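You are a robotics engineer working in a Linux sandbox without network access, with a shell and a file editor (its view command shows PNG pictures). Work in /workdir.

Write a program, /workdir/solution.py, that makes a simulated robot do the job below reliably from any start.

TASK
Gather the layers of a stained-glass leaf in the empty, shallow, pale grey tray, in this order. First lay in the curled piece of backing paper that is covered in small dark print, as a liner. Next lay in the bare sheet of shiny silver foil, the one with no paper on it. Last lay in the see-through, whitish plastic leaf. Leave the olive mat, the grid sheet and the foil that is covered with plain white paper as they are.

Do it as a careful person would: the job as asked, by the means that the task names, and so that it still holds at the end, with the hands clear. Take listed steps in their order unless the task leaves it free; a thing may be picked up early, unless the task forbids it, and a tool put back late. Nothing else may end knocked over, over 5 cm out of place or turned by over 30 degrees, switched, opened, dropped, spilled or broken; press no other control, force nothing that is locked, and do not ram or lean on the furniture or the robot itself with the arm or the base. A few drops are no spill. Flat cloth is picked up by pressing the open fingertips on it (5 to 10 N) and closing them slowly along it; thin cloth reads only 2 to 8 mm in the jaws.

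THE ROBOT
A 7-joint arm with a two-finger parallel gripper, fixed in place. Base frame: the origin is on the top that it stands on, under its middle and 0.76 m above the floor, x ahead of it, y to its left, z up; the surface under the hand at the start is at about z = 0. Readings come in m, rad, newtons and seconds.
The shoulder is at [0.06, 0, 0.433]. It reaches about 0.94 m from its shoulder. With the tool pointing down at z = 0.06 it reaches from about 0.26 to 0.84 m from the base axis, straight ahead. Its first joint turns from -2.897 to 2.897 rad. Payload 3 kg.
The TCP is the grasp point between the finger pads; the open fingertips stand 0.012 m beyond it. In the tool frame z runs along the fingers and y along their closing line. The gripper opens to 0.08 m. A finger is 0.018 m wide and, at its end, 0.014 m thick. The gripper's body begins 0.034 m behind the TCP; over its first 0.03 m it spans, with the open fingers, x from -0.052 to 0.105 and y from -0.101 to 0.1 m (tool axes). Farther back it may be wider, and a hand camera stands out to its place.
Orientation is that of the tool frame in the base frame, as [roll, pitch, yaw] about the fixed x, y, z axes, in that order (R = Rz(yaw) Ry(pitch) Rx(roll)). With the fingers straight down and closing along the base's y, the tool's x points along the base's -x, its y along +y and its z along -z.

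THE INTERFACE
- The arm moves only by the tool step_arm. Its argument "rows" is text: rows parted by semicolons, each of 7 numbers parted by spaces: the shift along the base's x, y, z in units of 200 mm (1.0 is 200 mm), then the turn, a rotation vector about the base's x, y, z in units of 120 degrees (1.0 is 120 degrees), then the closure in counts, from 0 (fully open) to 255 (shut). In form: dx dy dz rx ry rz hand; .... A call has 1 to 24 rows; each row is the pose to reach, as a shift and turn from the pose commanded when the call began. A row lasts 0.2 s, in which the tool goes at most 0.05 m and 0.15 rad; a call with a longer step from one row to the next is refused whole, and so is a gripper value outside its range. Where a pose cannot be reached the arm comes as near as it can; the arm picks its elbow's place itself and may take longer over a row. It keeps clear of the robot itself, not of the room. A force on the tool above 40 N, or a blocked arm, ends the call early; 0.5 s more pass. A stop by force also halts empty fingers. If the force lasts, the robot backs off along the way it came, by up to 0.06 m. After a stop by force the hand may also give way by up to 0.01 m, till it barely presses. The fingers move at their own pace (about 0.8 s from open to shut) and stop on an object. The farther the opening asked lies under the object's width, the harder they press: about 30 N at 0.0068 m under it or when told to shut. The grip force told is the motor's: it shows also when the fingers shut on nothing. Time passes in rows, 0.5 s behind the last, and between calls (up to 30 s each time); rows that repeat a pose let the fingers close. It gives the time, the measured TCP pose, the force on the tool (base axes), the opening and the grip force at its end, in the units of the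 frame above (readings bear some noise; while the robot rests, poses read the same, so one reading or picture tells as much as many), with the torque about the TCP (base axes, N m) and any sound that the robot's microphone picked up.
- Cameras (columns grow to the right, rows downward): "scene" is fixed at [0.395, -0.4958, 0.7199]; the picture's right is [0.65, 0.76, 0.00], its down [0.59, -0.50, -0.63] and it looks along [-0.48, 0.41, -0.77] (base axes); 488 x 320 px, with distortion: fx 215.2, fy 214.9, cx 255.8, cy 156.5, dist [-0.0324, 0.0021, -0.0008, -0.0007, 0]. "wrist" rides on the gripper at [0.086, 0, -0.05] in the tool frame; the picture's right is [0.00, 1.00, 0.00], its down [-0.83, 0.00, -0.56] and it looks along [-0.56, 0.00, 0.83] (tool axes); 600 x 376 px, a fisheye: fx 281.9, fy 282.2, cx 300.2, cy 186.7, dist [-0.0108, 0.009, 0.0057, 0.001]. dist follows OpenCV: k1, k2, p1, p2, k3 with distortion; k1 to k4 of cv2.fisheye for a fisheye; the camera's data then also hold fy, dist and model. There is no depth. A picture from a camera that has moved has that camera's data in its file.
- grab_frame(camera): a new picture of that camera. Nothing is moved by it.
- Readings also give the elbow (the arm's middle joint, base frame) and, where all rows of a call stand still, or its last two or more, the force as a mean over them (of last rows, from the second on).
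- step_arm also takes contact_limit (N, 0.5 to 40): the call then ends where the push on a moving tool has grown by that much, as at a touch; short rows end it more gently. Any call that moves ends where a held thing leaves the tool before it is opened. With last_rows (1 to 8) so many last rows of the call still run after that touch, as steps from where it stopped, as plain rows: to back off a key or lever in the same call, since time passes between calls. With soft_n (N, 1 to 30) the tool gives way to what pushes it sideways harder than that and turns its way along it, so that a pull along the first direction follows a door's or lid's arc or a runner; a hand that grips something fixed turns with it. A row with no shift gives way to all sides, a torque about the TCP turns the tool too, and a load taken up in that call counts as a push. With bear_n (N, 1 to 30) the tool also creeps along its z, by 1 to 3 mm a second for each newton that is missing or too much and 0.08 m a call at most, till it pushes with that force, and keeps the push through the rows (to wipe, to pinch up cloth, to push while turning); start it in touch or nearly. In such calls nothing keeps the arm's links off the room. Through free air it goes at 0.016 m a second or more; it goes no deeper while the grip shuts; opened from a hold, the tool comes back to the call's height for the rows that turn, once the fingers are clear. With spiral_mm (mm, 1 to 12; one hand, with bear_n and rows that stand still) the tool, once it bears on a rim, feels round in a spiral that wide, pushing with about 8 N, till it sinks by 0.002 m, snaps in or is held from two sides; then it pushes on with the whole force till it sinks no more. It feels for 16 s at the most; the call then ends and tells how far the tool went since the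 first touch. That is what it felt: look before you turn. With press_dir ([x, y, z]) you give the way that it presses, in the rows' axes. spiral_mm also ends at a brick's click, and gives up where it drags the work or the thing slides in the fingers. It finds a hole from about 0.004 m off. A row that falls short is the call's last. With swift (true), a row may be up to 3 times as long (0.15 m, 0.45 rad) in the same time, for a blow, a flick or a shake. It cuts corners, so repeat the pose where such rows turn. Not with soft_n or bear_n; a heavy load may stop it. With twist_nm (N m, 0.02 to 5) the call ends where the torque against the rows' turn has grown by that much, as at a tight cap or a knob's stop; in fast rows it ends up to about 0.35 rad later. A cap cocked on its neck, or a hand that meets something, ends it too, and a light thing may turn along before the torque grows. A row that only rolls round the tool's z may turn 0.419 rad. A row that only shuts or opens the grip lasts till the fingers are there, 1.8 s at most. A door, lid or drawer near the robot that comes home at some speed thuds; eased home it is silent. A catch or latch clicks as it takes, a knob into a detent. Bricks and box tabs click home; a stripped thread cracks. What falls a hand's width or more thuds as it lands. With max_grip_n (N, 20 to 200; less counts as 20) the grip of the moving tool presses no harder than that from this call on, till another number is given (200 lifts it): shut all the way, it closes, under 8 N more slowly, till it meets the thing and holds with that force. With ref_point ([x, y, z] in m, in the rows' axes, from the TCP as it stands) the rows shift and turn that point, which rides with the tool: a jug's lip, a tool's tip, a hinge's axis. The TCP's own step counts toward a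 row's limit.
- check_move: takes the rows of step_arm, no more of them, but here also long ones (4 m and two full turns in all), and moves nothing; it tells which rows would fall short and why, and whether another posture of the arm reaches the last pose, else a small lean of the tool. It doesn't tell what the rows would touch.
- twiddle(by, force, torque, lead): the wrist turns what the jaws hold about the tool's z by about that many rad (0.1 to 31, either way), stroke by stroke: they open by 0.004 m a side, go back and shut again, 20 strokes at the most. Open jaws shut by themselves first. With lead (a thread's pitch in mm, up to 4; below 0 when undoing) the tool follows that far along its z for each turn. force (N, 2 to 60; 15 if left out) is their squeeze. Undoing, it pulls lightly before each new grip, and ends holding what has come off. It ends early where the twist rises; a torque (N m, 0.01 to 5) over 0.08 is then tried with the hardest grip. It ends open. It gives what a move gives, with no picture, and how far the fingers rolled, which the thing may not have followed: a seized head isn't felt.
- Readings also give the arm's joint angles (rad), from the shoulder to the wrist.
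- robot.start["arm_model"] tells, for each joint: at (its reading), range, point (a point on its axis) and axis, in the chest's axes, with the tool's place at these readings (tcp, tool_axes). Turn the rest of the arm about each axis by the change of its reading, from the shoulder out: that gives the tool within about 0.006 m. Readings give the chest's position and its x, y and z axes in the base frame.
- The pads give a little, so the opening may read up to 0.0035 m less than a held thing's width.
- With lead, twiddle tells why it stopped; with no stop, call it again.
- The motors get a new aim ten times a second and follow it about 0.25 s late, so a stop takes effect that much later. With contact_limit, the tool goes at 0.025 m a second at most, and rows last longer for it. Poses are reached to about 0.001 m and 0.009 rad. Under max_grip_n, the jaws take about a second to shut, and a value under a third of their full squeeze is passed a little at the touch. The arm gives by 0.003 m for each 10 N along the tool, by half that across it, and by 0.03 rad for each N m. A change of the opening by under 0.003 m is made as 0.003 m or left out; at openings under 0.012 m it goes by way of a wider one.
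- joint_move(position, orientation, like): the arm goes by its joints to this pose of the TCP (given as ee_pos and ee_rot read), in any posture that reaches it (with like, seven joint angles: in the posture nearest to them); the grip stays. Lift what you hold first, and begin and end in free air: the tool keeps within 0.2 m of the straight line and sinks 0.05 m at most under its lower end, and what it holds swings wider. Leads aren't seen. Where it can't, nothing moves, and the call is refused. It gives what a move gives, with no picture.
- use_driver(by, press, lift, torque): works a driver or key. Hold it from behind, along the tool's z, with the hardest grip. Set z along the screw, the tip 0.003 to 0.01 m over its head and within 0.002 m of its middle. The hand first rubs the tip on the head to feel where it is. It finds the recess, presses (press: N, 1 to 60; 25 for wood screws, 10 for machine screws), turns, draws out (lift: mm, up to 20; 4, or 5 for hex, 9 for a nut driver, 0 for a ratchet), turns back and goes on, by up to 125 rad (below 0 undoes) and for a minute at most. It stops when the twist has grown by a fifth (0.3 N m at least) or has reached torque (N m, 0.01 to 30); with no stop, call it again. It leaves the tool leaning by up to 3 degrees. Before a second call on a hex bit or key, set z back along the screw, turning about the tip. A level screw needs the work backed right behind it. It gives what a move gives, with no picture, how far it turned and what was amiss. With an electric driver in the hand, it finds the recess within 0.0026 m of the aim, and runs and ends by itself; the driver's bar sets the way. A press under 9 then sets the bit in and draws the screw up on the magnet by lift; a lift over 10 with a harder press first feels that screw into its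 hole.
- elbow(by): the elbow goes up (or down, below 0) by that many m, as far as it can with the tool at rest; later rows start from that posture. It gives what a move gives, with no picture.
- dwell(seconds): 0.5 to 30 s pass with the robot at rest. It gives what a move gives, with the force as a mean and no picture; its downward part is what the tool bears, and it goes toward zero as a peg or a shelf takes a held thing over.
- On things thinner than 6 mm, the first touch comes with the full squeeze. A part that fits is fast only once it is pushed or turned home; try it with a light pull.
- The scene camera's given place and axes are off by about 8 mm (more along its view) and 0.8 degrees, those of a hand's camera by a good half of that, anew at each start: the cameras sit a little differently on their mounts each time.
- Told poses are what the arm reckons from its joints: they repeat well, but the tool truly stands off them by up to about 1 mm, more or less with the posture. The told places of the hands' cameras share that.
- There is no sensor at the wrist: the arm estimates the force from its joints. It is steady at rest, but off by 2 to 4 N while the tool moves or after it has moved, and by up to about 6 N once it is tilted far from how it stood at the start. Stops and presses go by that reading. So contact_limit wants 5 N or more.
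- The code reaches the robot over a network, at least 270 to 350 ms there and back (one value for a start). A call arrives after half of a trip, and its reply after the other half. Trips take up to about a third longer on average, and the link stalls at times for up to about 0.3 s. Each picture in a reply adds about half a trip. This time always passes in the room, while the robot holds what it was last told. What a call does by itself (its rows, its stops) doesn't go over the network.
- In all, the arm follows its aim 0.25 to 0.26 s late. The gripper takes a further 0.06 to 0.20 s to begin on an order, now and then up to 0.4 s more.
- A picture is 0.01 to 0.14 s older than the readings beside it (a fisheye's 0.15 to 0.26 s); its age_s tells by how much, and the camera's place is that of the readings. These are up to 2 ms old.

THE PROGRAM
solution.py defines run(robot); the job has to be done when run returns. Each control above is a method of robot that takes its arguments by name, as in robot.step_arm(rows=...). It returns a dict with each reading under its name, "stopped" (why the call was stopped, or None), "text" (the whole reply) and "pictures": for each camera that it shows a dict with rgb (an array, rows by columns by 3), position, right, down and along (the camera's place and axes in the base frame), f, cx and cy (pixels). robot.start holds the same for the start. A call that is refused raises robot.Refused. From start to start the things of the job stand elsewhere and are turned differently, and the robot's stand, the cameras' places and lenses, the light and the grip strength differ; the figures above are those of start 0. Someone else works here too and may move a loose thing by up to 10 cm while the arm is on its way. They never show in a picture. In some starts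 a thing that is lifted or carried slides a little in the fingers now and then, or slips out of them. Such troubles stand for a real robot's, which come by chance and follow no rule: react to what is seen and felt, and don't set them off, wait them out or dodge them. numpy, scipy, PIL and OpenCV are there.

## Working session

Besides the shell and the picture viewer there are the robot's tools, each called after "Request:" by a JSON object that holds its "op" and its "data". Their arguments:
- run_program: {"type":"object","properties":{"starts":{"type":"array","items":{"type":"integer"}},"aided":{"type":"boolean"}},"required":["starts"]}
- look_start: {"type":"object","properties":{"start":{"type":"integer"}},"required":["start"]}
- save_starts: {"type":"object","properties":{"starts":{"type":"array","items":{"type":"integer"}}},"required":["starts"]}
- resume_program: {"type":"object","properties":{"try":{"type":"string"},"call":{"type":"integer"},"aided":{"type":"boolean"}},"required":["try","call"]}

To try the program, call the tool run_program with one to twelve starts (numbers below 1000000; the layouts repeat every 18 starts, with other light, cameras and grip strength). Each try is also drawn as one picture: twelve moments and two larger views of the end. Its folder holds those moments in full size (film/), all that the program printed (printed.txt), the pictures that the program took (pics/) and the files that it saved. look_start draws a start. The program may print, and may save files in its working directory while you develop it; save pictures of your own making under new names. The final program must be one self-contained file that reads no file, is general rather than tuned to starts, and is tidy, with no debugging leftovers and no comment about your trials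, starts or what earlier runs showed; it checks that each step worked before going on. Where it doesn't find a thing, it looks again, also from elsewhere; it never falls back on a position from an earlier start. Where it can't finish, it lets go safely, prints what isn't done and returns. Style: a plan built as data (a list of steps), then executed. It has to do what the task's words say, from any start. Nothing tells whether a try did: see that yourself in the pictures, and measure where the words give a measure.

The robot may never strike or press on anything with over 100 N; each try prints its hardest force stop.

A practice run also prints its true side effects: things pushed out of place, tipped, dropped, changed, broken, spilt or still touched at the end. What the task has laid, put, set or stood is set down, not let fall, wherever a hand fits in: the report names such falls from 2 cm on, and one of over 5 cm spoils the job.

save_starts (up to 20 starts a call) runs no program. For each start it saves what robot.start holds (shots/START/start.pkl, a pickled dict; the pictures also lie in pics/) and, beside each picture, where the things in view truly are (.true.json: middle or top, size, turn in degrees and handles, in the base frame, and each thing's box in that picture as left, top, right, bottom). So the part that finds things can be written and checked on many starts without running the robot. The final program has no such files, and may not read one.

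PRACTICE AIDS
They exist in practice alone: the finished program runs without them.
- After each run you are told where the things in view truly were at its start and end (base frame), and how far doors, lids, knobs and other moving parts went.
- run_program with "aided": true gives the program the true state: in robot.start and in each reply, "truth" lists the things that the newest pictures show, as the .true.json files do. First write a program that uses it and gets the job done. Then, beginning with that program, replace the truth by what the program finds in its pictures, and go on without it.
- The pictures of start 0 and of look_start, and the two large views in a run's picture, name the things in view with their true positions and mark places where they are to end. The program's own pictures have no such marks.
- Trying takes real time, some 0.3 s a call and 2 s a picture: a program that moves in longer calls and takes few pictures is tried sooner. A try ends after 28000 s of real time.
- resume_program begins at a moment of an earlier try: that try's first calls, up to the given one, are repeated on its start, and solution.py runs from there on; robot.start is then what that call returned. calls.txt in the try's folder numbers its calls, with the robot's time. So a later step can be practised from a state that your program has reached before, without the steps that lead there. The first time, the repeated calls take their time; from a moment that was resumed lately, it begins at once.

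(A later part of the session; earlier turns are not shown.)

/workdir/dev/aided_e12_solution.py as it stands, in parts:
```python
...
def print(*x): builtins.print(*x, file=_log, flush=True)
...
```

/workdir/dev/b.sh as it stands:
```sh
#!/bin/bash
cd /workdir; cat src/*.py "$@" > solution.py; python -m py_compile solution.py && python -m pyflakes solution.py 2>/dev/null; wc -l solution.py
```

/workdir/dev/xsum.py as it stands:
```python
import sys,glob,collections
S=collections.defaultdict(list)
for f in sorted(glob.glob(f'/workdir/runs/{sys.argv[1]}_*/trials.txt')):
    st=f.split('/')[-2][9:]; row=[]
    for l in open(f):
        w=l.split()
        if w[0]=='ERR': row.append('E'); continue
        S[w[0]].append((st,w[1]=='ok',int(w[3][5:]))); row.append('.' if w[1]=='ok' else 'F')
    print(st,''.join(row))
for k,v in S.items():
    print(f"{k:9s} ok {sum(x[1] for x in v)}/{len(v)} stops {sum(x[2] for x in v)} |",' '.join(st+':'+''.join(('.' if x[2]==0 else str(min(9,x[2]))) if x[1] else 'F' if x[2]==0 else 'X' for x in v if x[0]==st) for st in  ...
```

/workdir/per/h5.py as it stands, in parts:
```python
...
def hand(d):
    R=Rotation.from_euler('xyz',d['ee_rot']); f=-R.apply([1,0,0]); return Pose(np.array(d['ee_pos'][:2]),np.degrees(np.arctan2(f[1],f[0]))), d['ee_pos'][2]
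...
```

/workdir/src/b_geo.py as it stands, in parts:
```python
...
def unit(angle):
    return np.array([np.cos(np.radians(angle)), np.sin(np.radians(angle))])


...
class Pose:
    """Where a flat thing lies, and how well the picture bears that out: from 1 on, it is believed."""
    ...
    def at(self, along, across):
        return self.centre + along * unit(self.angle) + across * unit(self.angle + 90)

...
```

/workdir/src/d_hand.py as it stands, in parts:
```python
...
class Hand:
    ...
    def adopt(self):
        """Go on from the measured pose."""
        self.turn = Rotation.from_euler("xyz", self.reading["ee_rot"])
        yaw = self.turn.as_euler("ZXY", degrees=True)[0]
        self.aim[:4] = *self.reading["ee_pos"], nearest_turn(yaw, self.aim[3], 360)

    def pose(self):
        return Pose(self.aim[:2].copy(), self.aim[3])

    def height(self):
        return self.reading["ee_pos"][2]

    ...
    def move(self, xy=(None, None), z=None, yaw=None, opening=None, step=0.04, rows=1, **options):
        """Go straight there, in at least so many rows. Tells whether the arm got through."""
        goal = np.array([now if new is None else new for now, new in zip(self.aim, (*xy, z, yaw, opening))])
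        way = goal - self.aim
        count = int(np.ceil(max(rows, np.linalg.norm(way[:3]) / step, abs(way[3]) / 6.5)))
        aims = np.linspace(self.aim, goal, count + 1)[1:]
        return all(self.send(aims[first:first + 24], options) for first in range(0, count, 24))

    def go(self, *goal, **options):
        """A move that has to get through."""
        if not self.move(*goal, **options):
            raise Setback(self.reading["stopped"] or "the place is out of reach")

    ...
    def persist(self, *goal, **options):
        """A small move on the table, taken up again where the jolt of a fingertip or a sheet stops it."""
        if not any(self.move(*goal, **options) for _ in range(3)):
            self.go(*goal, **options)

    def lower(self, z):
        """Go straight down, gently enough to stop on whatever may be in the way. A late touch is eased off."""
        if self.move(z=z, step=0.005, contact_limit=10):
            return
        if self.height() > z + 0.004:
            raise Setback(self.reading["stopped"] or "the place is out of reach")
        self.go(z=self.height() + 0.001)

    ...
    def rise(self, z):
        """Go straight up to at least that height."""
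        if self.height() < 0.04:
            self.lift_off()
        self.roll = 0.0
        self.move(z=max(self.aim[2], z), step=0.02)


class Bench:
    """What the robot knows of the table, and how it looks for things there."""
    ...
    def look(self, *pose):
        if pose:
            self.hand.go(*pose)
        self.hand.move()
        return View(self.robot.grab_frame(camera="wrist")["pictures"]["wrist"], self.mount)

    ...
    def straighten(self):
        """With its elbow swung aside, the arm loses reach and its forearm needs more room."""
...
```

```bash
cd /workdir; grep -l "acetate" dev/*.py; for r in 039 040 041 042 043 044 045; do ls -d runs/${r}_* | head -1; python3 dev/xsum.py $r 2>/dev/null; done; for f in dev/e2.py dev/e3.py dev/e5.py dev/e6.py dev/e7.py; do echo "## $f"; head -c 1300 $f; done
```

```text
dev/aided_e12_solution.py
dev/e12.py
dev/e2.py
dev/e3.py
dev/e4.py
dev/e5.py
dev/e6.py
dev/e7.py
dev/probe1.py
dev/spy.py
dev/x_leaf.py
runs/044_start200
200 ...F.....F.F....F.F.....F....F..FF..
202 F..F.FF......FF...FEEEEEEEEEEEEEEEEE
213 FFFFF......F..FFFFFF.FFFFFFFF.FFFFFF
215 ..FFFFF..FF.FF.FFFF..F...........FFF
roll1     ok 7/14 stops 1 | 200:.FF. 202:.. 213:.FFF 215:.FF1
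bear      ok 10/14 stops 8 | 200:.1.. 202:.. 213:.FFX 215:1X12
w50soft   ok 7/15 stops 1 | 200:.F.F 202:X.F 213:F.FF 215:F...
cur       ok 7/14 stops 11 | 200:X..1 202:.. 213:X.FF 215:XXX1
w50       ok 10/14 stops 13 | 200:.... 202:.. 213:XF.. 215:XX11
w42       ok 8/14 stops 11 | 200:...X 202:F. 213:X.FX 215:X.1.
slow      ok 5/14 stops 12 | 200:1.FF 202:.F 213:F.FF 215:XX.X
soft      ok 6/14 stops 6 | 200:1F.. 202:FF 213:.FFF 215:.X1X
roll0     ok 8/14 stops 18 | 200:..1. 202:X. 213:1XFF 215:2X1X
runs/045_start114
114 E........E........E..F.....
212 .......E..F.....E.......FE.
215 E..FEEEEEEEEEEEEEEEEEEEEEEE
237 .E........E........E.......
direct    ok 10/10 stops 6 | 114:... 212:21. 215:1 237:11.
direct9   ok 10/10 stops 5 | 114:... 212:111 215:2 237:...
pos       ok 7/10 stops 16 | 114:.1X 212:3X1 215:X 237:1..
bear      ok 9/9 stops 10 | 114:.11 212:212 237:111
bear9     ok 9/9 stops 1 | 114:... 212:1.. 237:...
roll9     ok 9/9 stops 4 | 114:... 212:.22 237:...
p4        ok 9/9 stops 8 | 114:... 212:4.4 237:...
pm4       ok 8/9 stops 9 | 114:..2 212:2.X 237:21.
## dev/e2.py
def run(robot):
    a = Arm(robot)
    a.move([0.36,0.19,0.15], tool(0))
    for tag, xy, yaw, key in (('paper',(0.325,0.165),0,'printed'),('foil',(0.58,0.10),0,'flat foil'),('leaf',(0.135,0.402),90,'acetate')):
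        a.move([xy[0],xy[1],0.15], tool(yaw))
        pinch(a, xy, yaw, tag=tag); a.tell(key)
        a.move(a.p+[0,0,0.02], step=0.005); a.move(a.p+[0,0,0.05], step=0.015); a.show('lifted'); a.snap(tag+'_lift'); a.tell(key, 'mat', 'grid')
        a.move([xy[0],xy[1],0.018], step=0.015); a.move(g=counts(0.04)); a.move([xy[0],xy[1],0.10]); a.snap(tag+'_released'); a.tell(key)
        a.move([xy[0],xy[1],0.15])
## dev/e3.py
def run(robot):
    a = Arm(robot); k = which(robot)
    if k in (7, 9):
        a.move([0.58,0.1,0.12], tool(4))
        if k == 7:
            press(a, (0.58,0.1), tool(4), 0.066, 8); close(a, [0.05,0.03,0.015,0], 'flat foil', 'foil')
        else:
            a.move([0.58,0.1,0.12], tool(94))
            press(a, (0.56,0.1), tool(94), 0.066, 8); close(a, [0.05,0.03,0.015,0], 'flat foil', 'foil')
        lift(a, 'flat foil', 'foil')
    if k in (2, 15):
        a.move([0.135,0.402,0.15], tool(90))
        if k == 2:
            press(a, (0.135,0.402), tool(90), 0.046, 22); close(a, [0.035,0.025,0.012,0], 'acetate', 'leaf')
        else:
            press(a, (0.120,0.402), tool(90), 0.060, 14); close(a, [0.045,0.03,0.015,0], 'acetate', 'leaf')
        lift(a, 'acetate', 'leaf')
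    if k in (6, 10):
        a.move([0.33,0.17,0.15], tool(45)); a.move([0.28,0.165,0.10], tool(90))
        if k == 6:
            a.move([0.275,0.135,0.05], g=counts(0.055)); a.move([0.275,0.135,0.0165], step=0.01); close(a, [0.035,0.022,0.01,0], 'printed', 'paper')
        else:
            a.move([0.275,0.135,0.05], g=counts(0.055)); a.move([0.275,0.135,0.020], step=0.01); close(a, [0.035,0.022,0.01,0], 'printed', 'paper')
        lift(a, 'printed', 'paper')
    a.snap('scene', 'scene')
## dev/e5.py
V = {0:(90,.046,12,.032,0),3:(90,.046,16,.026,0),5:(90,.050,12,.034,0),6:(90,.050,12,.028,0),
     7:(90,.050,16,.028,1),8:(90,.046,16,.026,1),9:(90,.042,16,.024,1),10:(90,.046,9,.026,1),
     2:(60,.050,12,.030,1),15:(30,.050,12,.030,1),4:(0,.052,12,.032,1),14:(135,.050,12,.030,1)}
def run(robot):
    a = Arm(robot); k = which(robot); yaw,w0,F,w1,relief = V[k]; print(V[k])
    c = centre(a,'acetate')-[0.002,0]
    a.move([c[0],c[1],0.2], tool(yaw))
    press(a, c, tool(yaw), w0, F)
    if relief:
        grip(a, w0-0.008, per=0.003); look(a,'bow','acetate')
        a.move(np.array([c[0],c[1],a.last['ee_pos'][2]+0.0005])); 
    grip(a, w1, per=0.003); look(a,'closed','acetate')
    lift(a, 'acetate', 'leaf')
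    a.move([c[0],c[1]-0.07,0.08]); a.move([c[0],c[1],0.08]); look(a,'carried','acetate')
    a.move([c[0],c[1],0.024], step=0.01); grip(a, 0.07); lift(a,'acetate','after')
## dev/e6.py
# yaw, offset along tool y, w0, force, roll(deg), w1
V = {2:[(90,.008,.058,8,0,.028),(90,-.008,.058,8,0,.028)], 15:[(90,.008,.058,14,0,.028),(90,-.008,.058,14,0,.028)],
     4:[(90,-.008,.058,8,.5,.028),(90,.008,.058,8,-.5,.028)], 14:[(90,-.008,.058,8,-.5,.028),(90,.008,.058,8,.5,.028)],
     17:[(90,0,.048,8,0,.028),(90,0,.048,24,0,.028)], 13:[(30,0,.052,8,0,.028),(30,0.008,.062,8,0,.028)]}
def run(robot):
    a = Arm(robot); k = which(robot)
    for yaw,off,w0,F,roll,w1 in V[k]:
        print('--', yaw,off,w0,F,roll,w1)
        c = centre(a,'acetate')-[0.002,0]+off*tool(yaw)[:2,1]
        a.move([c[0],c[1],max(a.p[2],0.08) if a.p[2]<0.2 else 0.2], tool(yaw))
        press2(a, c, tool(yaw,0,roll), w0, F, 'acetate')
        for w in np.arange(w0-0.005, w1-0.001, -0.005):
            p, R = a.p, a.R
            a.send([(a.p,a.R,counts(w))]*2); fine(a,'close','acetate')
        a.snap('closed')
        a.move(a.p+[0,0,0.01], step=0.003); fine(a,'up','acetate'); a.move(a.p+[0,0,0.03], step=0.015); fine(a,'lift','acetate'); a.snap('lift')
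        a.move([c[0],c[1],0.022], step=0.01); grip(a, 0.078, per=0.006); a.move([c[0],c[1],0.06]); fine(a,'after','acetate')
## dev/e7.py
def T(a,key): return [t for n,t in a.truth.items() if key in n][0]
def unit(deg): return np.array([np.cos(np.radians(deg)), np.sin(np.radians(deg))])
def view(a, xy, yaw, z, tag, ahead=None):
    d = (z+0.05)*0.45-0.086 if ahead is None else ahead
    p = np.array(xy)-d*unit(yaw)
    a.move([p[0],p[1],z], tool(yaw)); a.send([(a.p,a.R,a.g)]); a.snap(tag)
def allst(a, tag):
    print(tag, f"t{a.last['clock']:.0f}", ' | '.join(f"{k} {T(a,k)['centre']} top{T(a,k).get('top_z')} o{T(a,k).get('lies_open')}" for k in ('printed','flat foil','acetate','marker tray') if any(k in n for n in a.truth)))
def turnto(a, p, yaw0, yaw1, step=0.04):
    p0 = a.p.copy(); n = int(max(1, np.ceil(np.linalg.norm(np.array(p)-p0)/step), np.ceil(abs(yaw1-yaw0)/7.5)))
    poses = [(p0+(np.array(p)-p0)*k/n, tool(yaw0+(yaw1-yaw0)*k/n), a.g) for k in range(1,n+1)]
    for i in range(0,n,22):
        rep = a.send(poses[i:i+22])
        if rep['stopped']: line(a,'STOP'); break
def run(robot):
    a = Arm(robot); k = which(robot); across_long = k % 2
    allst(a,'start')
    y0 = np.degrees(np.arctan2(-a.R[1,0], -a.R[0,0])); print('yaw0', y0)
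    a.move([a.p[0],a.p[1],0.27])
    turnto(a,[0.2,0.42,0.27], y0, 90); a.send([(a.p,a.R,a.g)]); a.snap('s1')
    turnto(a,[0.36,0.22,0.27], 90, 150); a.send([(a.p,a.R,a.g)])ls: cannot access 'runs/039_*': No such file or directory
ls: cannot access 'runs/040_*': No such file or directory
ls: cannot access 'runs/041_*': No such file or directory
ls: cannot access 'runs/042_*': No such file or directory
ls: cannot access 'runs/043_*': No such file or directory
```

```bash
cd /workdir; cat > dev/x_leaf2.py <<'EOF'

# ===== experiment: repeated leaf pinches (aided)
class _R:
    on = False
    def __init__(s, r): s.r, s.start, s.Refused, s.T, s.tr = r, r.start, r.Refused, {}, []; s.note(r.start)
    def note(s, rep):
        for t in rep.get('truth') or []: s.T[t['name']] = t
        return rep
    def step_arm(s, **k):
        r = s.note(s.r.step_arm(**k))
        if s.on or r['stopped']: s.tr.append(f"{r['ee_pos'][2]*1e3:.1f}/{r['wrist_force'][2]:.0f}/w{r['gripper_width']*1e3:.0f}/o{s.leaf()['lies_open']}" + ('' if not r['stopped'] else '!' if 'force' in r['stopped'] else '?'))
        return r
    def grab_frame(s, **k): return s.note(s.r.grab_frame(**k))
    def check_move(s, **k): return s.r.check_move(**k)
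    def joint_move(s, **k): return s.note(s.r.joint_move(**k))
    def leaf(s): return s.T['uncolored acetate leaf']
def pinch(hand, leaf, roll=0.9, w0=0.054, w1=0.024, w2=None, slow=False, bear=9, face=0.0345, rows=5, sym=False, give=None):
    hand.roll = 0 if sym else roll
    grip = Pose(leaf.at(-0.002 if sym else face - w0/2, 0.0), leaf.angle + 90)
    hand.go(grip.centre, 0.035, grip.angle, w0)
    hand.lower(0.015)
    hand.robot.on = True
    goal = grip.centre if sym else leaf.at(face - w1/2 - 0.003, 0.0)
    if give:
        hand.move(z=0.0132 - give, step=0.0007)
        for _ in range(3):
            hand.move(goal, 0.0132 - give, opening=w1, rows=rows)
            if hand.reading['gripper_width'] < w1 + 0.003: break
    else:
        if slow: hand.move(z=0.0118, step=0.0005); hand.adopt()
        hand.move(rows=4 if slow else 6, bear_n=bear)
        for _ in range(3):
            hand.move(goal, opening=w1, rows=rows, bear_n=bear)
            if hand.reading['gripper_width'] < w1 + 0.003: break
    hand.persist(z=hand.height() + 0.013, opening=w2 or w1, step=0.004); hand.adopt(); hand.roll = 0
    hand.robot.on = False
def run(robot):
    R = _R(robot); b = Bench(R); h = b.hand; b.straighten()
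    rng = np.random.default_rng(int(abs(robot.start['ee_pos'][0])*1e4))
    out = open('trials.txt', 'w')
    b.look((0.2, 0.40), 0.27, 90)
    spot = np.array(R.leaf()['centre'][:2]); h.go(spot, 0.05, 90); spot = spot + [-0.008, -0.018]
    names = list(VARIANTS); k0 = rng.integers(FIRST)
    for n in range(N_TRIALS):
        try:
            c = np.array(R.leaf()['centre'][:2]); top0 = R.leaf()['top_z']
            if np.linalg.norm(c - spot) > 0.05: break
            name = names[(n + k0) % len(names)]; side = rng.uniform(-20, 20)
            R.tr = []
            leaf = Pose(c + rng.normal(0, 0.001, 2), side)
            pinch(h, leaf, **VARIANTS[name]); tr = ' '.join(R.tr)
            h.persist(z=0.065, step=0.02); t = R.leaf(); ok = t['centre'][2] > 0.025
            if ok: h.go(spot + [0.06, 0.06]); h.go(spot); t = R.leaf(); ok = t['centre'][2] > 0.025
            print(name, 'ok  ' if ok else 'FAIL', f"side{side:.0f} stops{tr.count('!')} pre{top0*1e3:.0f} z{t['centre'][2]*1e3:.0f} top{t['top_z']*1e3:.0f} o{t['lies_open']} w{h.reading['gripper_width']*1e3:.1f}", tr, file=out, flush=True)
            if ok:
                w = h.aim[4]; h.go(spot - 0.012*unit(side), 0.031, step=0.01); h.persist(h.pose().at(0.0, -0.01), 0.018, step=0.003); h.persist(h.pose().at(0.0, -(0.052-w)/2), opening=0.052, rows=8); h.persist(z=0.045, step=0.01)
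        except (Setback, robot.Refused) as e:
            print('ERR', e, file=out, flush=True); R.on = False; h.rise(0.04)
    h.go((0.5, -0.05), 0.12)
    h.go(z=0.03); robot.grab_frame(camera='wrist')
EOF
cat > dev/xv2.py <<'EOF'
N_TRIALS = 18; FIRST = 6
VARIANTS = dict(
  cur=dict(),
  slow=dict(slow=True),
  lift18=dict(slow=True, w2=0.018),
  w18=dict(w1=0.018, rows=6),
  pos18=dict(w1=0.018, give=0.004, rows=6),
  sym18=dict(sym=True, w0=0.046, w1=0.018, slow=True),
)
EOF
dev/b.sh dev/x_leaf2.py dev/xv2.py
```

```text
1042 solution.py
```

Request:
{"op": "run_program", "data": {"starts": [235,237,215,213,202], "aided": true}}

```text
start 235: the program crashed; ended at 410 s after 224 calls; force stops 9, the hardest at 40 N; side effects: none; picture: runs/049_start235/film.png
truly, at the start (base frame, m): printed backing paper middle [0.298, 0.115, 0.004], its own corners [[0.289, 0.068, 0.01], [0.357, 0.069, 0.001], [0.356, 0.163, 0.0], [0.287, 0.162, 0.01]], 77% lying open; marker tray middle [0.2, 0.505, 0.011], turned 94.0 degrees; flat foil piece middle [0.58, 0.05, 0.0], its own corners [[0.514, -0.005, 0.0], [0.653, 0.005, 0.0], [0.646, 0.105, 0.0], [0.507, 0.095, 0.0]], 100% lying open; uncolored acetate leaf middle [0.135, 0.352, 0.0], its own corners [[0.101, 0.343, 0.0], [0.145, 0.317, 0.0], [0.164, 0.36, 0.0], [0.127, 0.386, 0.0]], 100% lying open; embossing folder cover middle [-0.3, 0.372, 0.049], turned to -0.0 degrees (shut 0.0, open 99.0); press bed middle [-0.3, 0.375, 0.04], slid to 0.0 (shut 0.0, open 0.23); glue stick middle [-0.12, 0.56, 0.049], turned 0.0 degrees; glue bottle middle [-0.05, 0.55, 0.088], turned 0.0 degrees; tape dispenser middle [-0.27, 0.545, 0.036], turned 0.0 degrees; pencil middle [-0.07, 0.35, 0.004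], turned 80.0 degrees; press roller middle [-0.415, 0.375, 0.071], turned to 0.0 degrees (shut 0.0, open 360.0); eraser middle [-0.12, 0.235, 0.006], turned 15.0 degrees; embossing press middle [-0.415, 0.375, 0.059], turned 0.0 degrees; press crank middle [-0.415, 0.249, 0.103], turned to 0.0 degrees (shut 0.0, open 360.0); pen pot middle [0.05, 0.535, 0.049], turned 0.0 degrees; stapler arm middle [-0.479, 0.55, 0.041], turned to -0.0 degrees (shut 0.0, open 9.0)
truly, at the end (base frame, m): printed backing paper middle [0.298, 0.115, 0.004], its own corners [[0.289, 0.068, 0.01], [0.357, 0.069, 0.001], [0.356, 0.163, 0.0], [0.287, 0.162, 0.01]], 77% lying open; marker tray middle [0.2, 0.505, 0.011], turned 94.0 degrees; flat foil piece middle [0.58, 0.05, 0.0], its own corners [[0.514, -0.005, 0.0], [0.653, 0.005, 0.0], [0.646, 0.105, 0.0], [0.507, 0.095, 0.0]], 100% lying open; uncolored acetate leaf middle [0.128, 0.319, 0.005], its own corners [[0.156, 0.305, 0.001], [0.112, 0.288, 0.005], [0.114, 0.329, 0.02], [0.138, 0.351, 0.001]], 93% lying open; bone folder middle [0.263, 0.34, 0.003], turned 8.0 degrees; grid paper sheet middle [0.198, 0.15, 0.0], its own corners [[-0.018, 0.01, 0.0], [0.414, 0.01, 0.0], [0.414, 0.29, 0.0], [-0.018, 0.29, 0.0]], 100% lying open; white backing paper middle [0.191, 0.145, 0.003], its own corners [[0.13, 0.084, 0.001], [0.221, 0.13, 0.018], [0.257, 0.205, 0.007], [0.11, 0.172, 0.001]], 95% lying open; crinkled foil piece middle [0.186, 0.134, 0.002], its own corners [[0.131, 0.073, 0.0], [0.243, 0.1, 0.004], [0.239, 0.194, 0.004], [0.115, 0.166, 0.001]], 100% lying open; silicone mat middle [0.233, 0.117, 0.001], its own corners [[0.184, 0.024, 0.001], [0.326, 0.068, 0.001], [0.283, 0.21, 0.001], [0.14, 0.166, 0.001]], 100%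 lying open; pencil middle [-0.07, 0.35, 0.004], turned 80.0 degrees; pen pot middle [0.05, 0.535, 0.049], turned 0.0 degrees; fine tip cap middle [0.397, 0.3, 0.008], turned 28.0 degrees; marker middle [0.384, 0.224, 0.008], turned 5.0 degrees; brush tip cap middle [0.377, 0.179, 0.008], turned -23.0 degrees; marker middle [0.413, 0.258, 0.008], turned 176.0 degrees; fine tip cap middle [0.419, 0.335, 0.007], turned 176.0 degrees
truly, parts that move: embossing folder cover turns from 0 (shut) to 99 (open) degrees: -0 at the start, -0 to -0 on the way, -0 at the end; press bed slides from 0 (shut) to 230 (open) mm: 0 at the start, 0 to 0 on the way, 0 at the end; press roller turns from 0 (shut) to 360 (open) degrees: 0 at the start, 0 to 0 on the way, 0 at the end; press crank turns from 0 (shut) to 360 (open) degrees: 0 at the start, 0 to 0 on the way, 0 at the end; stapler arm turns from 0 (shut) to 9 (open) degrees: -0 at the start, -0 to -0 on the way, -0 at the end; alcohol spray bottle trigger turns from 0 (shut) to 20 (open) degrees: -0 at the start, -0 to -0 on the way, -0 at the end
Traceback (most recent call last):
  File "solution.py", line 1032, in run
    h.go((0.5, -0.05), 0.12)
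    ~~~~^^^^^^^^^^^^^^^^^^^^
  File "solution.py", line 501, in go
    raise Setback(self.reading["stopped"] or "the place is out of reach")
<run_path>.Setback: the place is out of reach

start 237: the program ran to its end; ended at 389 s after 222 calls; force stops 6, the hardest at 40 N; side effects: none; picture: runs/049_start237/film.png
truly, at the start (base frame, m): printed backing paper middle [0.298, 0.165, 0.004], its own corners [[0.289, 0.118, 0.01], [0.357, 0.119, 0.001], [0.356, 0.213, 0.0], [0.287, 0.212, 0.01]], 77% lying open; marker tray middle [0.207, 0.527, 0.011], turned -175.0 degrees; flat foil piece middle [0.58, 0.1, 0.0], its own corners [[0.514, 0.045, 0.0], [0.653, 0.055, 0.0], [0.646, 0.155, 0.0], [0.507, 0.145, 0.0]], 100% lying open; uncolored acetate leaf middle [0.135, 0.402, 0.0], its own corners [[0.101, 0.393, 0.0], [0.145, 0.367, 0.0], [0.164, 0.41, 0.0], [0.127, 0.436, 0.0]], 100% lying open; embossing folder cover middle [-0.3, 0.422, 0.049], turned to -0.0 degrees (shut 0.0, open 99.0); press bed middle [-0.3, 0.425, 0.04], slid to 0.0 (shut 0.0, open 0.23); eraser middle [-0.12, 0.285, 0.006], turned 15.0 degrees; pencil middle [-0.07, 0.4, 0.004], turned 80.0 degrees; press crank middle [-0.415, 0.299, 0.103], turned to 0.0 degrees (shut 0.0, open 360.0); press roller middle [-0.415, 0.425, 0.071], turned to 0.0 degrees (shut 0.0, open 360.0); glue bottle middle [-0.05, 0.6, 0.088], turned 0.0 degrees; glue stick middle [-0.12, 0.61, 0.049], turned 0.0 degrees; embossing press middle [-0.415, 0.425, 0.059], turned 0.0 degrees; cream card middle [-0.105, 0.14, 0.0], its own corners [[-0.05, 0.068, 0.0], [-0.055, 0.216, 0.0], [-0.16, 0.212, 0.0], [-0.155, 0.064, 0.0]], 100% lying open; tape dispenser middle [-0.27, 0.595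, 0.036], turned 0.0 degrees; brown kraft card middle [-0.235, 0.135, 0.0], its own corners [[-0.186, 0.058, 0.0], [-0.179, 0.206, 0.0], [-0.284, 0.212, 0.0], [-0.291, 0.064, 0.0]], 100% lying open
truly, at the end (base frame, m): printed backing paper middle [0.298, 0.165, 0.004], its own corners [[0.289, 0.118, 0.01], [0.357, 0.119, 0.001], [0.356, 0.213, 0.001], [0.287, 0.212, 0.01]], 77% lying open; marker tray middle [0.209, 0.536, 0.011], turned -176.0 degrees; flat foil piece middle [0.58, 0.1, 0.0], its own corners [[0.514, 0.045, 0.0], [0.653, 0.055, 0.0], [0.646, 0.155, 0.0], [0.507, 0.145, 0.0]], 100% lying open; uncolored acetate leaf middle [0.124, 0.382, 0.009], its own corners [[0.099, 0.366, 0.0], [0.136, 0.352, 0.014], [0.139, 0.394, 0.003], [0.113, 0.412, 0.009]], 85% lying open; ink pad middle [0.73, 0.125, 0.008], turned 0.0 degrees; card with a powdered leaf middle [0.585, 0.275, 0.0], its own corners [[0.635, 0.199, 0.0], [0.64, 0.347, 0.0], [0.535, 0.351, 0.0], [0.53, 0.203, 0.0]], 100% lying open; silicone mat middle [0.233, 0.167, 0.001], its own corners [[0.184, 0.074, 0.001], [0.326, 0.117, 0.001], [0.283, 0.26, 0.001], [0.14, 0.216, 0.001]], 100% lying open; wood block stamp middle [0.835, 0.09, 0.014], turned 6.0 degrees; felt ink dauber middle [0.83, 0.16, 0.032], turned 0.0 degrees; grid paper sheet middle [0.198, 0.2, 0.0], its own corners [[-0.018, 0.06, 0.0], [0.414, 0.06, 0.0], [0.414, 0.34, 0.0], [-0.018, 0.34, 0.0]], 100% lying open; crinkled foil piece middle [0.186, 0.184, 0.002], its own corners [[0.131, 0.123, 0.0], [0.243, 0.15, 0.004], [0.239, 0.244, 0.004], [0.115, 0.216, 0.001]], 100% lying open; white backing paper middle [0.191, 0.195, 0.003], its own corners [[0.13, 0.134, 0.001], [0.221, 0.18, 0.018], [0.257, 0.255, 0.007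], [0.11, 0.222, 0.001]], 95% lying open; plywood gift tag middle [0.92, 0.095, 0.002], turned 4.0 degrees
truly, parts that move: embossing folder cover turns from 0 (shut) to 99 (open) degrees: -0 at the start, -0 to -0 on the way, -0 at the end; press bed slides from 0 (shut) to 230 (open) mm: 0 at the start, 0 to 0 on the way, 0 at the end; press crank turns from 0 (shut) to 360 (open) degrees: 0 at the start, 0 to 0 on the way, 0 at the end; press roller turns from 0 (shut) to 360 (open) degrees: 0 at the start, 0 to 0 on the way, 0 at the end; alcohol spray bottle trigger turns from 0 (shut) to 20 (open) degrees: -0 at the start, -0 to -0 on the way, -0 at the end

start 215: the program crashed; ended at 393 s after 221 calls; force stops 18, the hardest at 40 N; side effects: none; picture: runs/049_start215/film.png
truly, at the start (base frame, m): printed backing paper middle [0.298, 0.115, 0.004], its own corners [[0.289, 0.068, 0.01], [0.357, 0.069, 0.001], [0.356, 0.163, 0.0], [0.287, 0.162, 0.01]], 77% lying open; marker tray middle [0.243, 0.524, 0.011], turned -89.0 degrees; flat foil piece middle [0.58, 0.05, 0.0], its own corners [[0.514, -0.005, 0.0], [0.653, 0.005, 0.0], [0.646, 0.105, 0.0], [0.507, 0.095, 0.0]], 100% lying open; uncolored acetate leaf middle [0.135, 0.352, 0.0], its own corners [[0.101, 0.343, 0.0], [0.145, 0.317, 0.0], [0.164, 0.36, 0.0], [0.127, 0.386, 0.0]], 100% lying open; glue stick middle [-0.12, 0.56, 0.049], turned 0.0 degrees; glue bottle middle [-0.05, 0.55, 0.088], turned 0.0 degrees; tape dispenser middle [-0.27, 0.545, 0.036], turned 0.0 degrees; embossing folder cover middle [-0.3, 0.372, 0.049], turned to -0.0 degrees (shut 0.0, open 99.0); press bed middle [-0.3, 0.375, 0.04], slid to 0.0 (shut 0.0, open 0.23); pen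 pot middle [0.05, 0.535, 0.049], turned 0.0 degrees; pencil middle [-0.07, 0.35, 0.004], turned 80.0 degrees; eraser middle [-0.12, 0.235, 0.006], turned 15.0 degrees; embossing press middle [-0.415, 0.375, 0.059], turned 0.0 degrees; press crank middle [-0.415, 0.249, 0.103], turned to 0.0 degrees (shut 0.0, open 360.0)
truly, at the end (base frame, m): printed backing paper middle [0.298, 0.115, 0.004], its own corners [[0.289, 0.068, 0.01], [0.357, 0.069, 0.001], [0.356, 0.163, 0.0], [0.287, 0.162, 0.01]], 77% lying open; marker tray middle [0.243, 0.524, 0.011], turned -89.0 degrees; flat foil piece middle [0.58, 0.05, 0.0], its own corners [[0.514, -0.005, 0.0], [0.653, 0.005, 0.0], [0.646, 0.105, 0.0], [0.507, 0.095, 0.0]], 100% lying open; uncolored acetate leaf middle [0.126, 0.334, 0.008], its own corners [[0.114, 0.305, 0.007], [0.151, 0.315, 0.012], [0.138, 0.358, 0.004], [0.1, 0.352, 0.0]], 90% lying open; bone folder middle [0.263, 0.34, 0.003], turned 8.0 degrees; grid paper sheet middle [0.198, 0.15, 0.0], its own corners [[-0.018, 0.01, 0.0], [0.414, 0.01, 0.0], [0.414, 0.29, 0.0], [-0.018, 0.29, 0.0]], 100% lying open; white backing paper middle [0.191, 0.145, 0.003], its own corners [[0.13, 0.084, 0.001], [0.221, 0.13, 0.018], [0.257, 0.205, 0.007], [0.11, 0.172, 0.001]], 95% lying open; crinkled foil piece middle [0.186, 0.134, 0.002], its own corners [[0.131, 0.073, 0.0], [0.243, 0.1, 0.004], [0.239, 0.194, 0.004], [0.115, 0.166, 0.001]], 100% lying open; silicone mat middle [0.233, 0.117, 0.001], its own corners [[0.184, 0.024, 0.001], [0.326, 0.068, 0.001], [0.283, 0.21, 0.001], [0.14, 0.166, 0.001]], 100% lying open; marker middle [0.384, 0.224, 0.008], turned 5.0 degrees; brush tip cap middle [0.377, 0.179, 0.008], turned -23.0 degrees; fine tip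 cap middle [0.397, 0.3, 0.008], turned 28.0 degrees; marker middle [0.413, 0.258, 0.008], turned 176.0 degrees; brush tip cap middle [0.41, 0.213, 0.008], turned 176.0 degrees; fine tip cap middle [0.419, 0.335, 0.007], turned 176.0 degrees; marker middle [0.449, 0.26, 0.007], turned 9.0 degrees
truly, parts that move: embossing folder cover turns from 0 (shut) to 99 (open) degrees: -0 at the start, -0 to -0 on the way, -0 at the end; press bed slides from 0 (shut) to 230 (open) mm: 0 at the start, 0 to 0 on the way, 0 at the end; press crank turns from 0 (shut) to 360 (open) degrees: 0 at the start, 0 to 0 on the way, 0 at the end; alcohol spray bottle trigger turns from 0 (shut) to 20 (open) degrees: -0 at the start, -0 to -0 on the way, -0 at the end
Traceback (most recent call last):
  File "solution.py", line 1032, in run
    h.go((0.5, -0.05), 0.12)
    ~~~~^^^^^^^^^^^^^^^^^^^^
  File "solution.py", line 501, in go
    raise Setback(self.reading["stopped"] or "the place is out of reach")
<run_path>.Setback: the place is out of reach

start 213: the program ran to its end; ended at 391 s after 222 calls; force stops 7, the hardest at 40 N; side effects: none; picture: runs/049_start213/film.png
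truly, at the start (base frame, m): printed backing paper middle [0.298, 0.165, 0.004], its own corners [[0.289, 0.118, 0.01], [0.357, 0.119, 0.001], [0.356, 0.213, 0.0], [0.287, 0.212, 0.01]], 77% lying open; marker tray middle [0.214, 0.562, 0.011], turned -85.0 degrees; flat foil piece middle [0.58, 0.1, 0.0], its own corners [[0.514, 0.045, 0.0], [0.653, 0.055, 0.0], [0.646, 0.155, 0.0], [0.507, 0.145, 0.0]], 100% lying open; uncolored acetate leaf middle [0.135, 0.402, 0.0], its own corners [[0.101, 0.393, 0.0], [0.145, 0.367, 0.0], [0.164, 0.41, 0.0], [0.127, 0.436, 0.0]], 100% lying open; bone folder middle [0.263, 0.39, 0.003], turned 8.0 degrees; fine tip cap middle [0.397, 0.35, 0.008], turned 28.0 degrees; marker middle [0.384, 0.274, 0.008], turned 5.0 degrees; marker middle [0.413, 0.308, 0.008], turned 176.0 degrees; fine tip cap middle [0.419, 0.385, 0.007], turned 176.0 degrees; fine tip cap middle [0.437, 0.386, 0.007], turned 9.0 degrees; brush tip cap middle [0.41, 0.263, 0.008], turned 176.0 degrees; marker middle [0.449, 0.31, 0.007], turned 9.0 degrees; brush tip cap middle [0.377, 0.229, 0.008], turned -23.0 degrees; fine tip cap middle [0.47, 0.338, 0.007], turned -176.0 degrees; brush tip cap middle [0.457, 0.265, 0.007], turned 9.0 degrees; marker middle [0.475, 0.261, 0.007], turned -176.0 degrees
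truly, at the end (base frame, m): printed backing paper middle [0.298, 0.165, 0.004], its own corners [[0.289, 0.118, 0.01], [0.357, 0.119, 0.001], [0.356, 0.213, 0.0], [0.287, 0.212, 0.01]], 77% lying open; marker tray middle [0.199, 0.513, 0.011], turned -86.0 degrees; flat foil piece middle [0.58, 0.1, 0.0], its own corners [[0.514, 0.045, 0.0], [0.653, 0.055, 0.0], [0.646, 0.155, 0.0], [0.507, 0.145, 0.0]], 100% lying open; uncolored acetate leaf middle [0.134, 0.38, 0.011], its own corners [[0.11, 0.386, 0.002], [0.133, 0.349, 0.019], [0.144, 0.375, 0.007], [0.142, 0.41, 0.01]], 74% lying open; brush tip cap middle [0.478, 0.216, 0.007], turned -176.0 degrees; ink pad middle [0.73, 0.125, 0.008], turned 0.0 degrees; brush tip cap middle [0.377, 0.229, 0.008], turned -23.0 degrees; silicone mat middle [0.233, 0.167, 0.001], its own corners [[0.184, 0.074, 0.001], [0.326, 0.118, 0.001], [0.283, 0.26, 0.001], [0.14, 0.216, 0.001]], 100% lying open; marker middle [0.384, 0.274, 0.008], turned 5.0 degrees; wood block stamp middle [0.835, 0.09, 0.014], turned 6.0 degrees; marker middle [0.413, 0.308, 0.008], turned 176.0 degrees; felt ink dauber middle [0.83, 0.16, 0.032], turned 0.0 degrees; grid paper sheet middle [0.198, 0.2, 0.0], its own corners [[-0.018, 0.06, 0.0], [0.414, 0.06, 0.0], [0.414, 0.34, 0.0], [-0.018, 0.34, 0.0]], 100% lying open; crinkled foil piece middle [0.186, 0.184, 0.002], its own corners [[0.131, 0.123, 0.0], [0.243, 0.15, 0.004], [0.239, 0.244, 0.004], [0.115, 0.216, 0.001]], 100% lying open; white backing paper middle [0.191, 0.195, 0.003], its own corners [[0.13, 0.134, 0.001], [0.221, 0.18, 0.018], [0.257, 0.255, 0.007], [0.11, 0.222, 0.001]], 95% lying open; plywood gift tag middle [0.92, 0.095, 0.002], turned 4.0 degrees
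truly, parts that move: alcohol spray bottle trigger turns from 0 (shut) to 20 (open) degrees: -0 at the start, -0 to -0 on the way, -0 at the end

start 202: the program ran to its end; ended at 368 s after 218 calls; force stops 6, the hardest at 40 N; side effects: none; picture: runs/049_start202/film.png
truly, at the start (base frame, m): printed backing paper middle [0.248, 0.165, 0.004], its own corners [[0.239, 0.118, 0.01], [0.307, 0.119, 0.001], [0.306, 0.213, 0.0], [0.237, 0.212, 0.01]], 77% lying open; marker tray middle [0.195, 0.565, 0.011], turned 175.0 degrees; flat foil piece middle [0.53, 0.1, 0.0], its own corners [[0.464, 0.045, 0.0], [0.603, 0.055, 0.0], [0.596, 0.155, 0.0], [0.457, 0.145, 0.0]], 100% lying open; uncolored acetate leaf middle [0.085, 0.402, 0.0], its own corners [[0.051, 0.393, 0.0], [0.095, 0.367, 0.0], [0.114, 0.41, 0.0], [0.077, 0.436, 0.0]], 100% lying open; alcohol spray bottle trigger middle [0.419, 0.59, 0.18], turned to -0.0 degrees (shut 0.0, open 20.0); lid middle [0.34, 0.59, 0.066], turned 0.0 degrees; bone folder middle [0.213, 0.39, 0.003], turned 8.0 degrees; fine tip cap middle [0.347, 0.35, 0.008], turned 28.0 degrees; fine tip cap middle [0.369, 0.385, 0.007], turned 176.0 degrees; fine tip cap middle [0.387, 0.386, 0.007], turned 9.0 degrees; marker middle [0.363, 0.308, 0.008], turned 176.0 degrees; marker middle [0.334, 0.274, 0.008], turned 5.0 degrees; bead jar middle [0.34, 0.59, 0.034], turned 0.0 degrees; marker middle [0.399, 0.31, 0.007], turned 9.0 degrees; alcohol spray bottle middle [0.45, 0.59, 0.112], turned 0.0 degrees; fine tip cap middle [0.42, 0.338, 0.007], turned -176.0 degrees
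truly, at the end (base frame, m): printed backing paper middle [0.248, 0.165, 0.004], its own corners [[0.239, 0.118, 0.01], [0.307, 0.119, 0.001], [0.306, 0.213, 0.0], [0.237, 0.212, 0.01]], 77% lying open; marker tray middle [0.195, 0.565, 0.011], turned 175.0 degrees; flat foil piece middle [0.53, 0.1, 0.0], its own corners [[0.464, 0.045, 0.0], [0.603, 0.055, 0.0], [0.596, 0.155, 0.0], [0.457, 0.145, 0.0]], 100% lying open; uncolored acetate leaf middle [0.075, 0.384, 0.01], its own corners [[0.052, 0.367, 0.002], [0.09, 0.359, 0.017], [0.09, 0.391, 0.001], [0.067, 0.414, 0.005]], 77% lying open; ink pad middle [0.68, 0.125, 0.008], turned 0.0 degrees; brush tip cap middle [0.428, 0.216, 0.007], turned -176.0 degrees; wood block stamp middle [0.785, 0.09, 0.014], turned 6.0 degrees; card with a powdered leaf middle [0.535, 0.275, 0.0], its own corners [[0.585, 0.199, 0.0], [0.59, 0.347, 0.0], [0.485, 0.351, 0.0], [0.48, 0.203, 0.0]], 100% lying open; felt ink dauber middle [0.78, 0.16, 0.032], turned 0.0 degrees; silicone mat middle [0.183, 0.167, 0.001], its own corners [[0.134, 0.074, 0.001], [0.276, 0.118, 0.001], [0.233, 0.26, 0.001], [0.09, 0.216, 0.001]], 100% lying open; plywood gift tag middle [0.87, 0.095, 0.002], turned 4.0 degrees; plywood gift tag middle [0.875, 0.165, 0.002], turned -5.0 degrees; grid paper sheet middle [0.148, 0.2, 0.0], its own corners [[-0.068, 0.06, 0.0], [0.364, 0.06, 0.0], [0.364, 0.34, 0.0], [-0.068, 0.34, 0.0]], 100% lying open; white backing paper middle [0.141, 0.195, 0.003], its own corners [[0.08, 0.134, 0.001], [0.171, 0.18, 0.018], [0.207, 0.255, 0.007], [0.06, 0.222, 0.001]], 95% lying open; crinkled foil piece middle [0.136, 0.184, 0.002], its own corners [[0.081, 0.123, 0.0], [0.193, 0.15, 0.004], [0.189, 0.244, 0.004],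 [0.065, 0.216, 0.001]], 100% lying open
truly, parts that move: alcohol spray bottle trigger turns from 0 (shut) to 20 (open) degrees: -0 at the start, -0 to -0 on the way, -0 at the end
```

```bash
cd /workdir; python3 dev/xsum.py 049; for s in 235 215; do echo "# $s"; cut -c1-175 runs/049_start$s/trials.txt | head -12; done; for s in 237 213 202; do echo "# $s"; cut -c1-62 runs/049_start$s/trials.txt | head -7;  grep FAIL runs/049_start$s/trials.txt | cut -c1-175; done
```

```text
202 .FE...F...........
213 .FE...............
215 .F..E.............
235 .F...............E
237 .........F.....FF.
sym18     ok 12/15 stops 21 | 202:.F2 213:..3 215:X12 235:X22 237:112
cur       ok 11/15 stops 7 | 202:F.. 213:X.2 215:112 235:... 237:.FF
lift18    ok 14/14 stops 7 | 202:3.. 213:1.. 215:1. 235:1.. 237:..1
w18       ok 14/14 stops 4 | 202:... 213:... 215:111 235:.. 237:..1
pos18     ok 15/15 stops 2 | 202:... 213:... 215:1.. 235:.1. 237:...
slow      ok 12/13 stops 4 | 202:.. 213:.. 215:211 235:... 237:..F
# 235
pos18 ok   side9 stops0 pre0 z58 top72 o0.62 w15.9 13.0/10/w54/o1.0 14.8/3/w16/o0.69? 26.8/-1/w16/o0.66
sym18 FAIL side7 stops3 pre14 z6 top13 o1.0 w15.9 14.2/2/w46/o1.0 14.8/2/w46/o1.0! 13.3/4/w28/o1.0! 15.1/1/w16/o1.0! 25.9/-2/w16/o1.0
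cur ok   side-9 stops0 pre13 z56 top71 o0.69 w24.0 12.9/9/w54/o1.0 12.9/9/w24/o0.79 23.3/-1/w24/o0.81
slow ok   side3 stops0 pre11 z56 top74 o0.72 w23.1 13.1/3/w55/o1.0 13.1/7/w55/o1.0 13.5/4/w23/o0.77 23.0/-1/w23/o0.77
lift18 ok   side7 stops1 pre11 z58 top74 o0.59 w17.1 13.0/6/w52/o1.0 13.0/8/w52/o1.0 13.9/3/w25/o0.83! 26.2/-2/w17/o0.62
w18 ok   side-4 stops0 pre14 z60 top74 o0.57 w16.5 13.1/8/w55/o1.0 13.3/9/w17/o0.58 23.4/-0/w16/o0.62
pos18 ok   side3 stops1 pre14 z59 top76 o0.63 w17.7 12.9/14/w52/o1.0 13.9/8/w18/o0.67! 14.7/-1/w18/o0.69? 27.0/-1/w18/o0.61
sym18 ok   side-6 stops2 pre15 z57 top74 o0.66 w16.8 13.1/4/w46/o1.0 14.6/1/w46/o0.99! 13.6/5/w29/o0.91! 14.2/4/w17/o0.69 23.8/-1/w17/o0.72
cur ok   side-20 stops0 pre15 z62 top76 o0.63 w22.5 12.8/7/w55/o0.99 13.3/7/w25/o0.65 23.4/0/w22/o0.63
slow ok   side14 stops0 pre15 z54 top67 o0.79 w22.5 13.1/4/w52/o1.0 13.0/7/w52/o1.0 13.2/10/w22/o0.79 23.6/0/w25/o0.84
lift18 ok   side-5 stops0 pre15 z60 top75 o0.54 w16.5 13.1/3/w52/o1.0 13.0/9/w52/o1.0 13.4/9/w22/o0.61 22.8/-1/w16/o0.61
w18 ok   side3 stops0 pre16 z59 top74 o0.61 w16.5 13.1/10/w55/o1.0 13.6/7/w17/o0.66 25.5/-2/w16/o0.63
# 215
pos18 ok   side-0 stops1 pre0 z60 top73 o0.58 w17.1 12.9/9/w54/o1.0 13.9/3/w17/o0.68! 25.7/-1/w17/o0.64
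sym18 FAIL side-7 stops2 pre8 z4 top11 o1.0 w17.3 14.0/0/w47/o1.0 14.8/0/w47/o1.0! 14.7/-0/w34/o1.0! 14.6/4/w18/o0.92 22.1/-1/w18/o0.85? 28.4/-1/w17/o1.0
cur ok   side-0 stops1 pre11 z55 top71 o0.71 w23.5 12.9/9/w54/o1.0 13.9/3/w24/o0.83! 26.3/-1/w24/o0.76
slow ok   side16 stops2 pre11 z55 top75 o0.69 w24.0 13.2/-1/w55/o1.0! 13.0/8/w55/o1.0 13.5/4/w29/o0.92! 13.2/9/w25/o0.8 19.6/-1/w24/o0.85? 27.6/-1/w24/o0.78
ERR the place is out of reach
w18 ok   side19 stops1 pre11 z57 top71 o0.66 w17.3 12.8/9/w55/o1.0 14.1/7/w18/o0.71! 25.6/-1/w17/o0.7
pos18 ok   side5 stops0 pre12 z60 top77 o0.51 w17.1 12.8/9/w52/o1.0 14.2/3/w17/o0.56 27.3/-1/w17/o0.55
sym18 ok   side-19 stops1 pre15 z56 top72 o0.62 w17.3 13.4/2/w46/o1.0 14.1/2/w46/o1.0! 14.5/4/w18/o0.75 23.8/-1/w17/o0.66
cur ok   side-19 stops1 pre13 z63 top77 o0.62 w23.4 13.6/-0/w52/o1.0! 13.3/9/w24/o0.63 23.3/-1/w23/o0.61
slow ok   side19 stops1 pre16 z55 top72 o0.72 w23.2 12.9/8/w53/o1.0 12.9/9/w52/o1.0 13.7/3/w23/o0.81! 25.6/-2/w23/o0.76
lift18 ok   side20 stops1 pre19 z58 top73 o0.61 w18.2 13.0/-1/w52/o1.0 12.8/10/w55/o0.99 13.7/1/w23/o0.78! 26.5/-1/w18/o0.65
w18 ok   side4 stops1 pre19 z61 top77 o0.48 w17.0 13.6/0/w52/o0.99! 13.2/9/w17/o0.52 22.9/-2/w17/o0.46
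# 237
w18 ok   side9 stops0 pre0 z56 top78 o0.55 w18.2 13.1/8/w54/o1
pos18 ok   side17 stops0 pre11 z58 top73 o0.67 w18.2 13.0/12/w
sym18 ok   side-13 stops1 pre14 z54 top69 o0.95 w16.4 13.6/3/w
cur ok   side14 stops0 pre11 z61 top75 o0.57 w22.7 13.1/9/w52/
slow ok   side-6 stops0 pre15 z66 top86 o0.52 w22.7 13.0/0/w55
lift18 ok   side-9 stops0 pre20 z69 top91 o0.44 w18.2 13.2/1/w
w18 ok   side7 stops0 pre18 z62 top78 o0.56 w17.5 13.2/10/w55/
cur FAIL side-15 stops0 pre20 z9 top20 o0.86 w24.5 13.1/11/w54/o0.85 13.1/9/w23/o0.63 22.4/-2/w22/o0.74
cur FAIL side-10 stops0 pre20 z9 top21 o0.85 w23.1 13.0/6/w55/o0.86 13.1/10/w24/o0.61 22.7/-2/w23/o0.72
slow FAIL side-11 stops0 pre21 z9 top21 o0.87 w22.4 13.1/3/w54/o0.81 13.1/8/w54/o0.81 13.0/12/w23/o0.63 22.6/-0/w23/o0.71
# 213
sym18 ok   side15 stops0 pre0 z57 top69 o0.64 w16.8 13.4/7/w46
cur FAIL side8 stops1 pre11 z9 top18 o0.95 w24.6 18.3/0/w55/o1
ERR stopped in row 5: the force on the tool changed by as much
lift18 ok   side-12 stops1 pre18 z56 top67 o0.79 w18.0 18.7/1/
w18 ok   side12 stops0 pre18 z61 top79 o0.5 w17.8 12.9/11/w52/
pos18 ok   side7 stops0 pre23 z62 top78 o0.46 w18.0 13.0/12/w5
sym18 ok   side-5 stops0 pre20 z62 top80 o0.49 w17.6 13.4/6/w4
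cur FAIL side8 stops1 pre11 z9 top18 o0.95 w24.6 18.3/0/w55/o1.0! 13.2/8/w55/o1.0 15.9/3/w21/o0.64? 27.7/1/w25/o0.95
# 202
sym18 ok   side-14 stops0 pre0 z55 top70 o0.65 w17.5 13.2/11/w
cur FAIL side6 stops0 pre8 z7 top13 o1.0 w23.5 12.9/9/w55/o1.0
ERR stopped in row 5: the force on the tool passed its limit a
lift18 ok   side2 stops3 pre13 z52 top63 o0.78 w17.7 19.0/1/w5
w18 ok   side-14 stops0 pre13 z60 top79 o0.51 w17.0 12.9/8/w55
pos18 ok   side14 stops0 pre17 z59 top77 o0.51 w17.0 12.8/13/w
sym18 FAIL side-9 stops0 pre21 z11 top21 o0.81 w18.2 13.6/2/w4
cur FAIL side6 stops0 pre8 z7 top13 o1.0 w23.5 12.9/9/w55/o1.0 13.8/11/w25/o0.66 20.9/0/w24/o0.81? 26.5/0/w24/o1.0
sym18 FAIL side-9 stops0 pre21 z11 top21 o0.81 w18.2 13.6/2/w46/o0.5 12.8/17/w46/o0.49 13.9/3/w18/o0.49 24.0/-1/w18/o0.63
```

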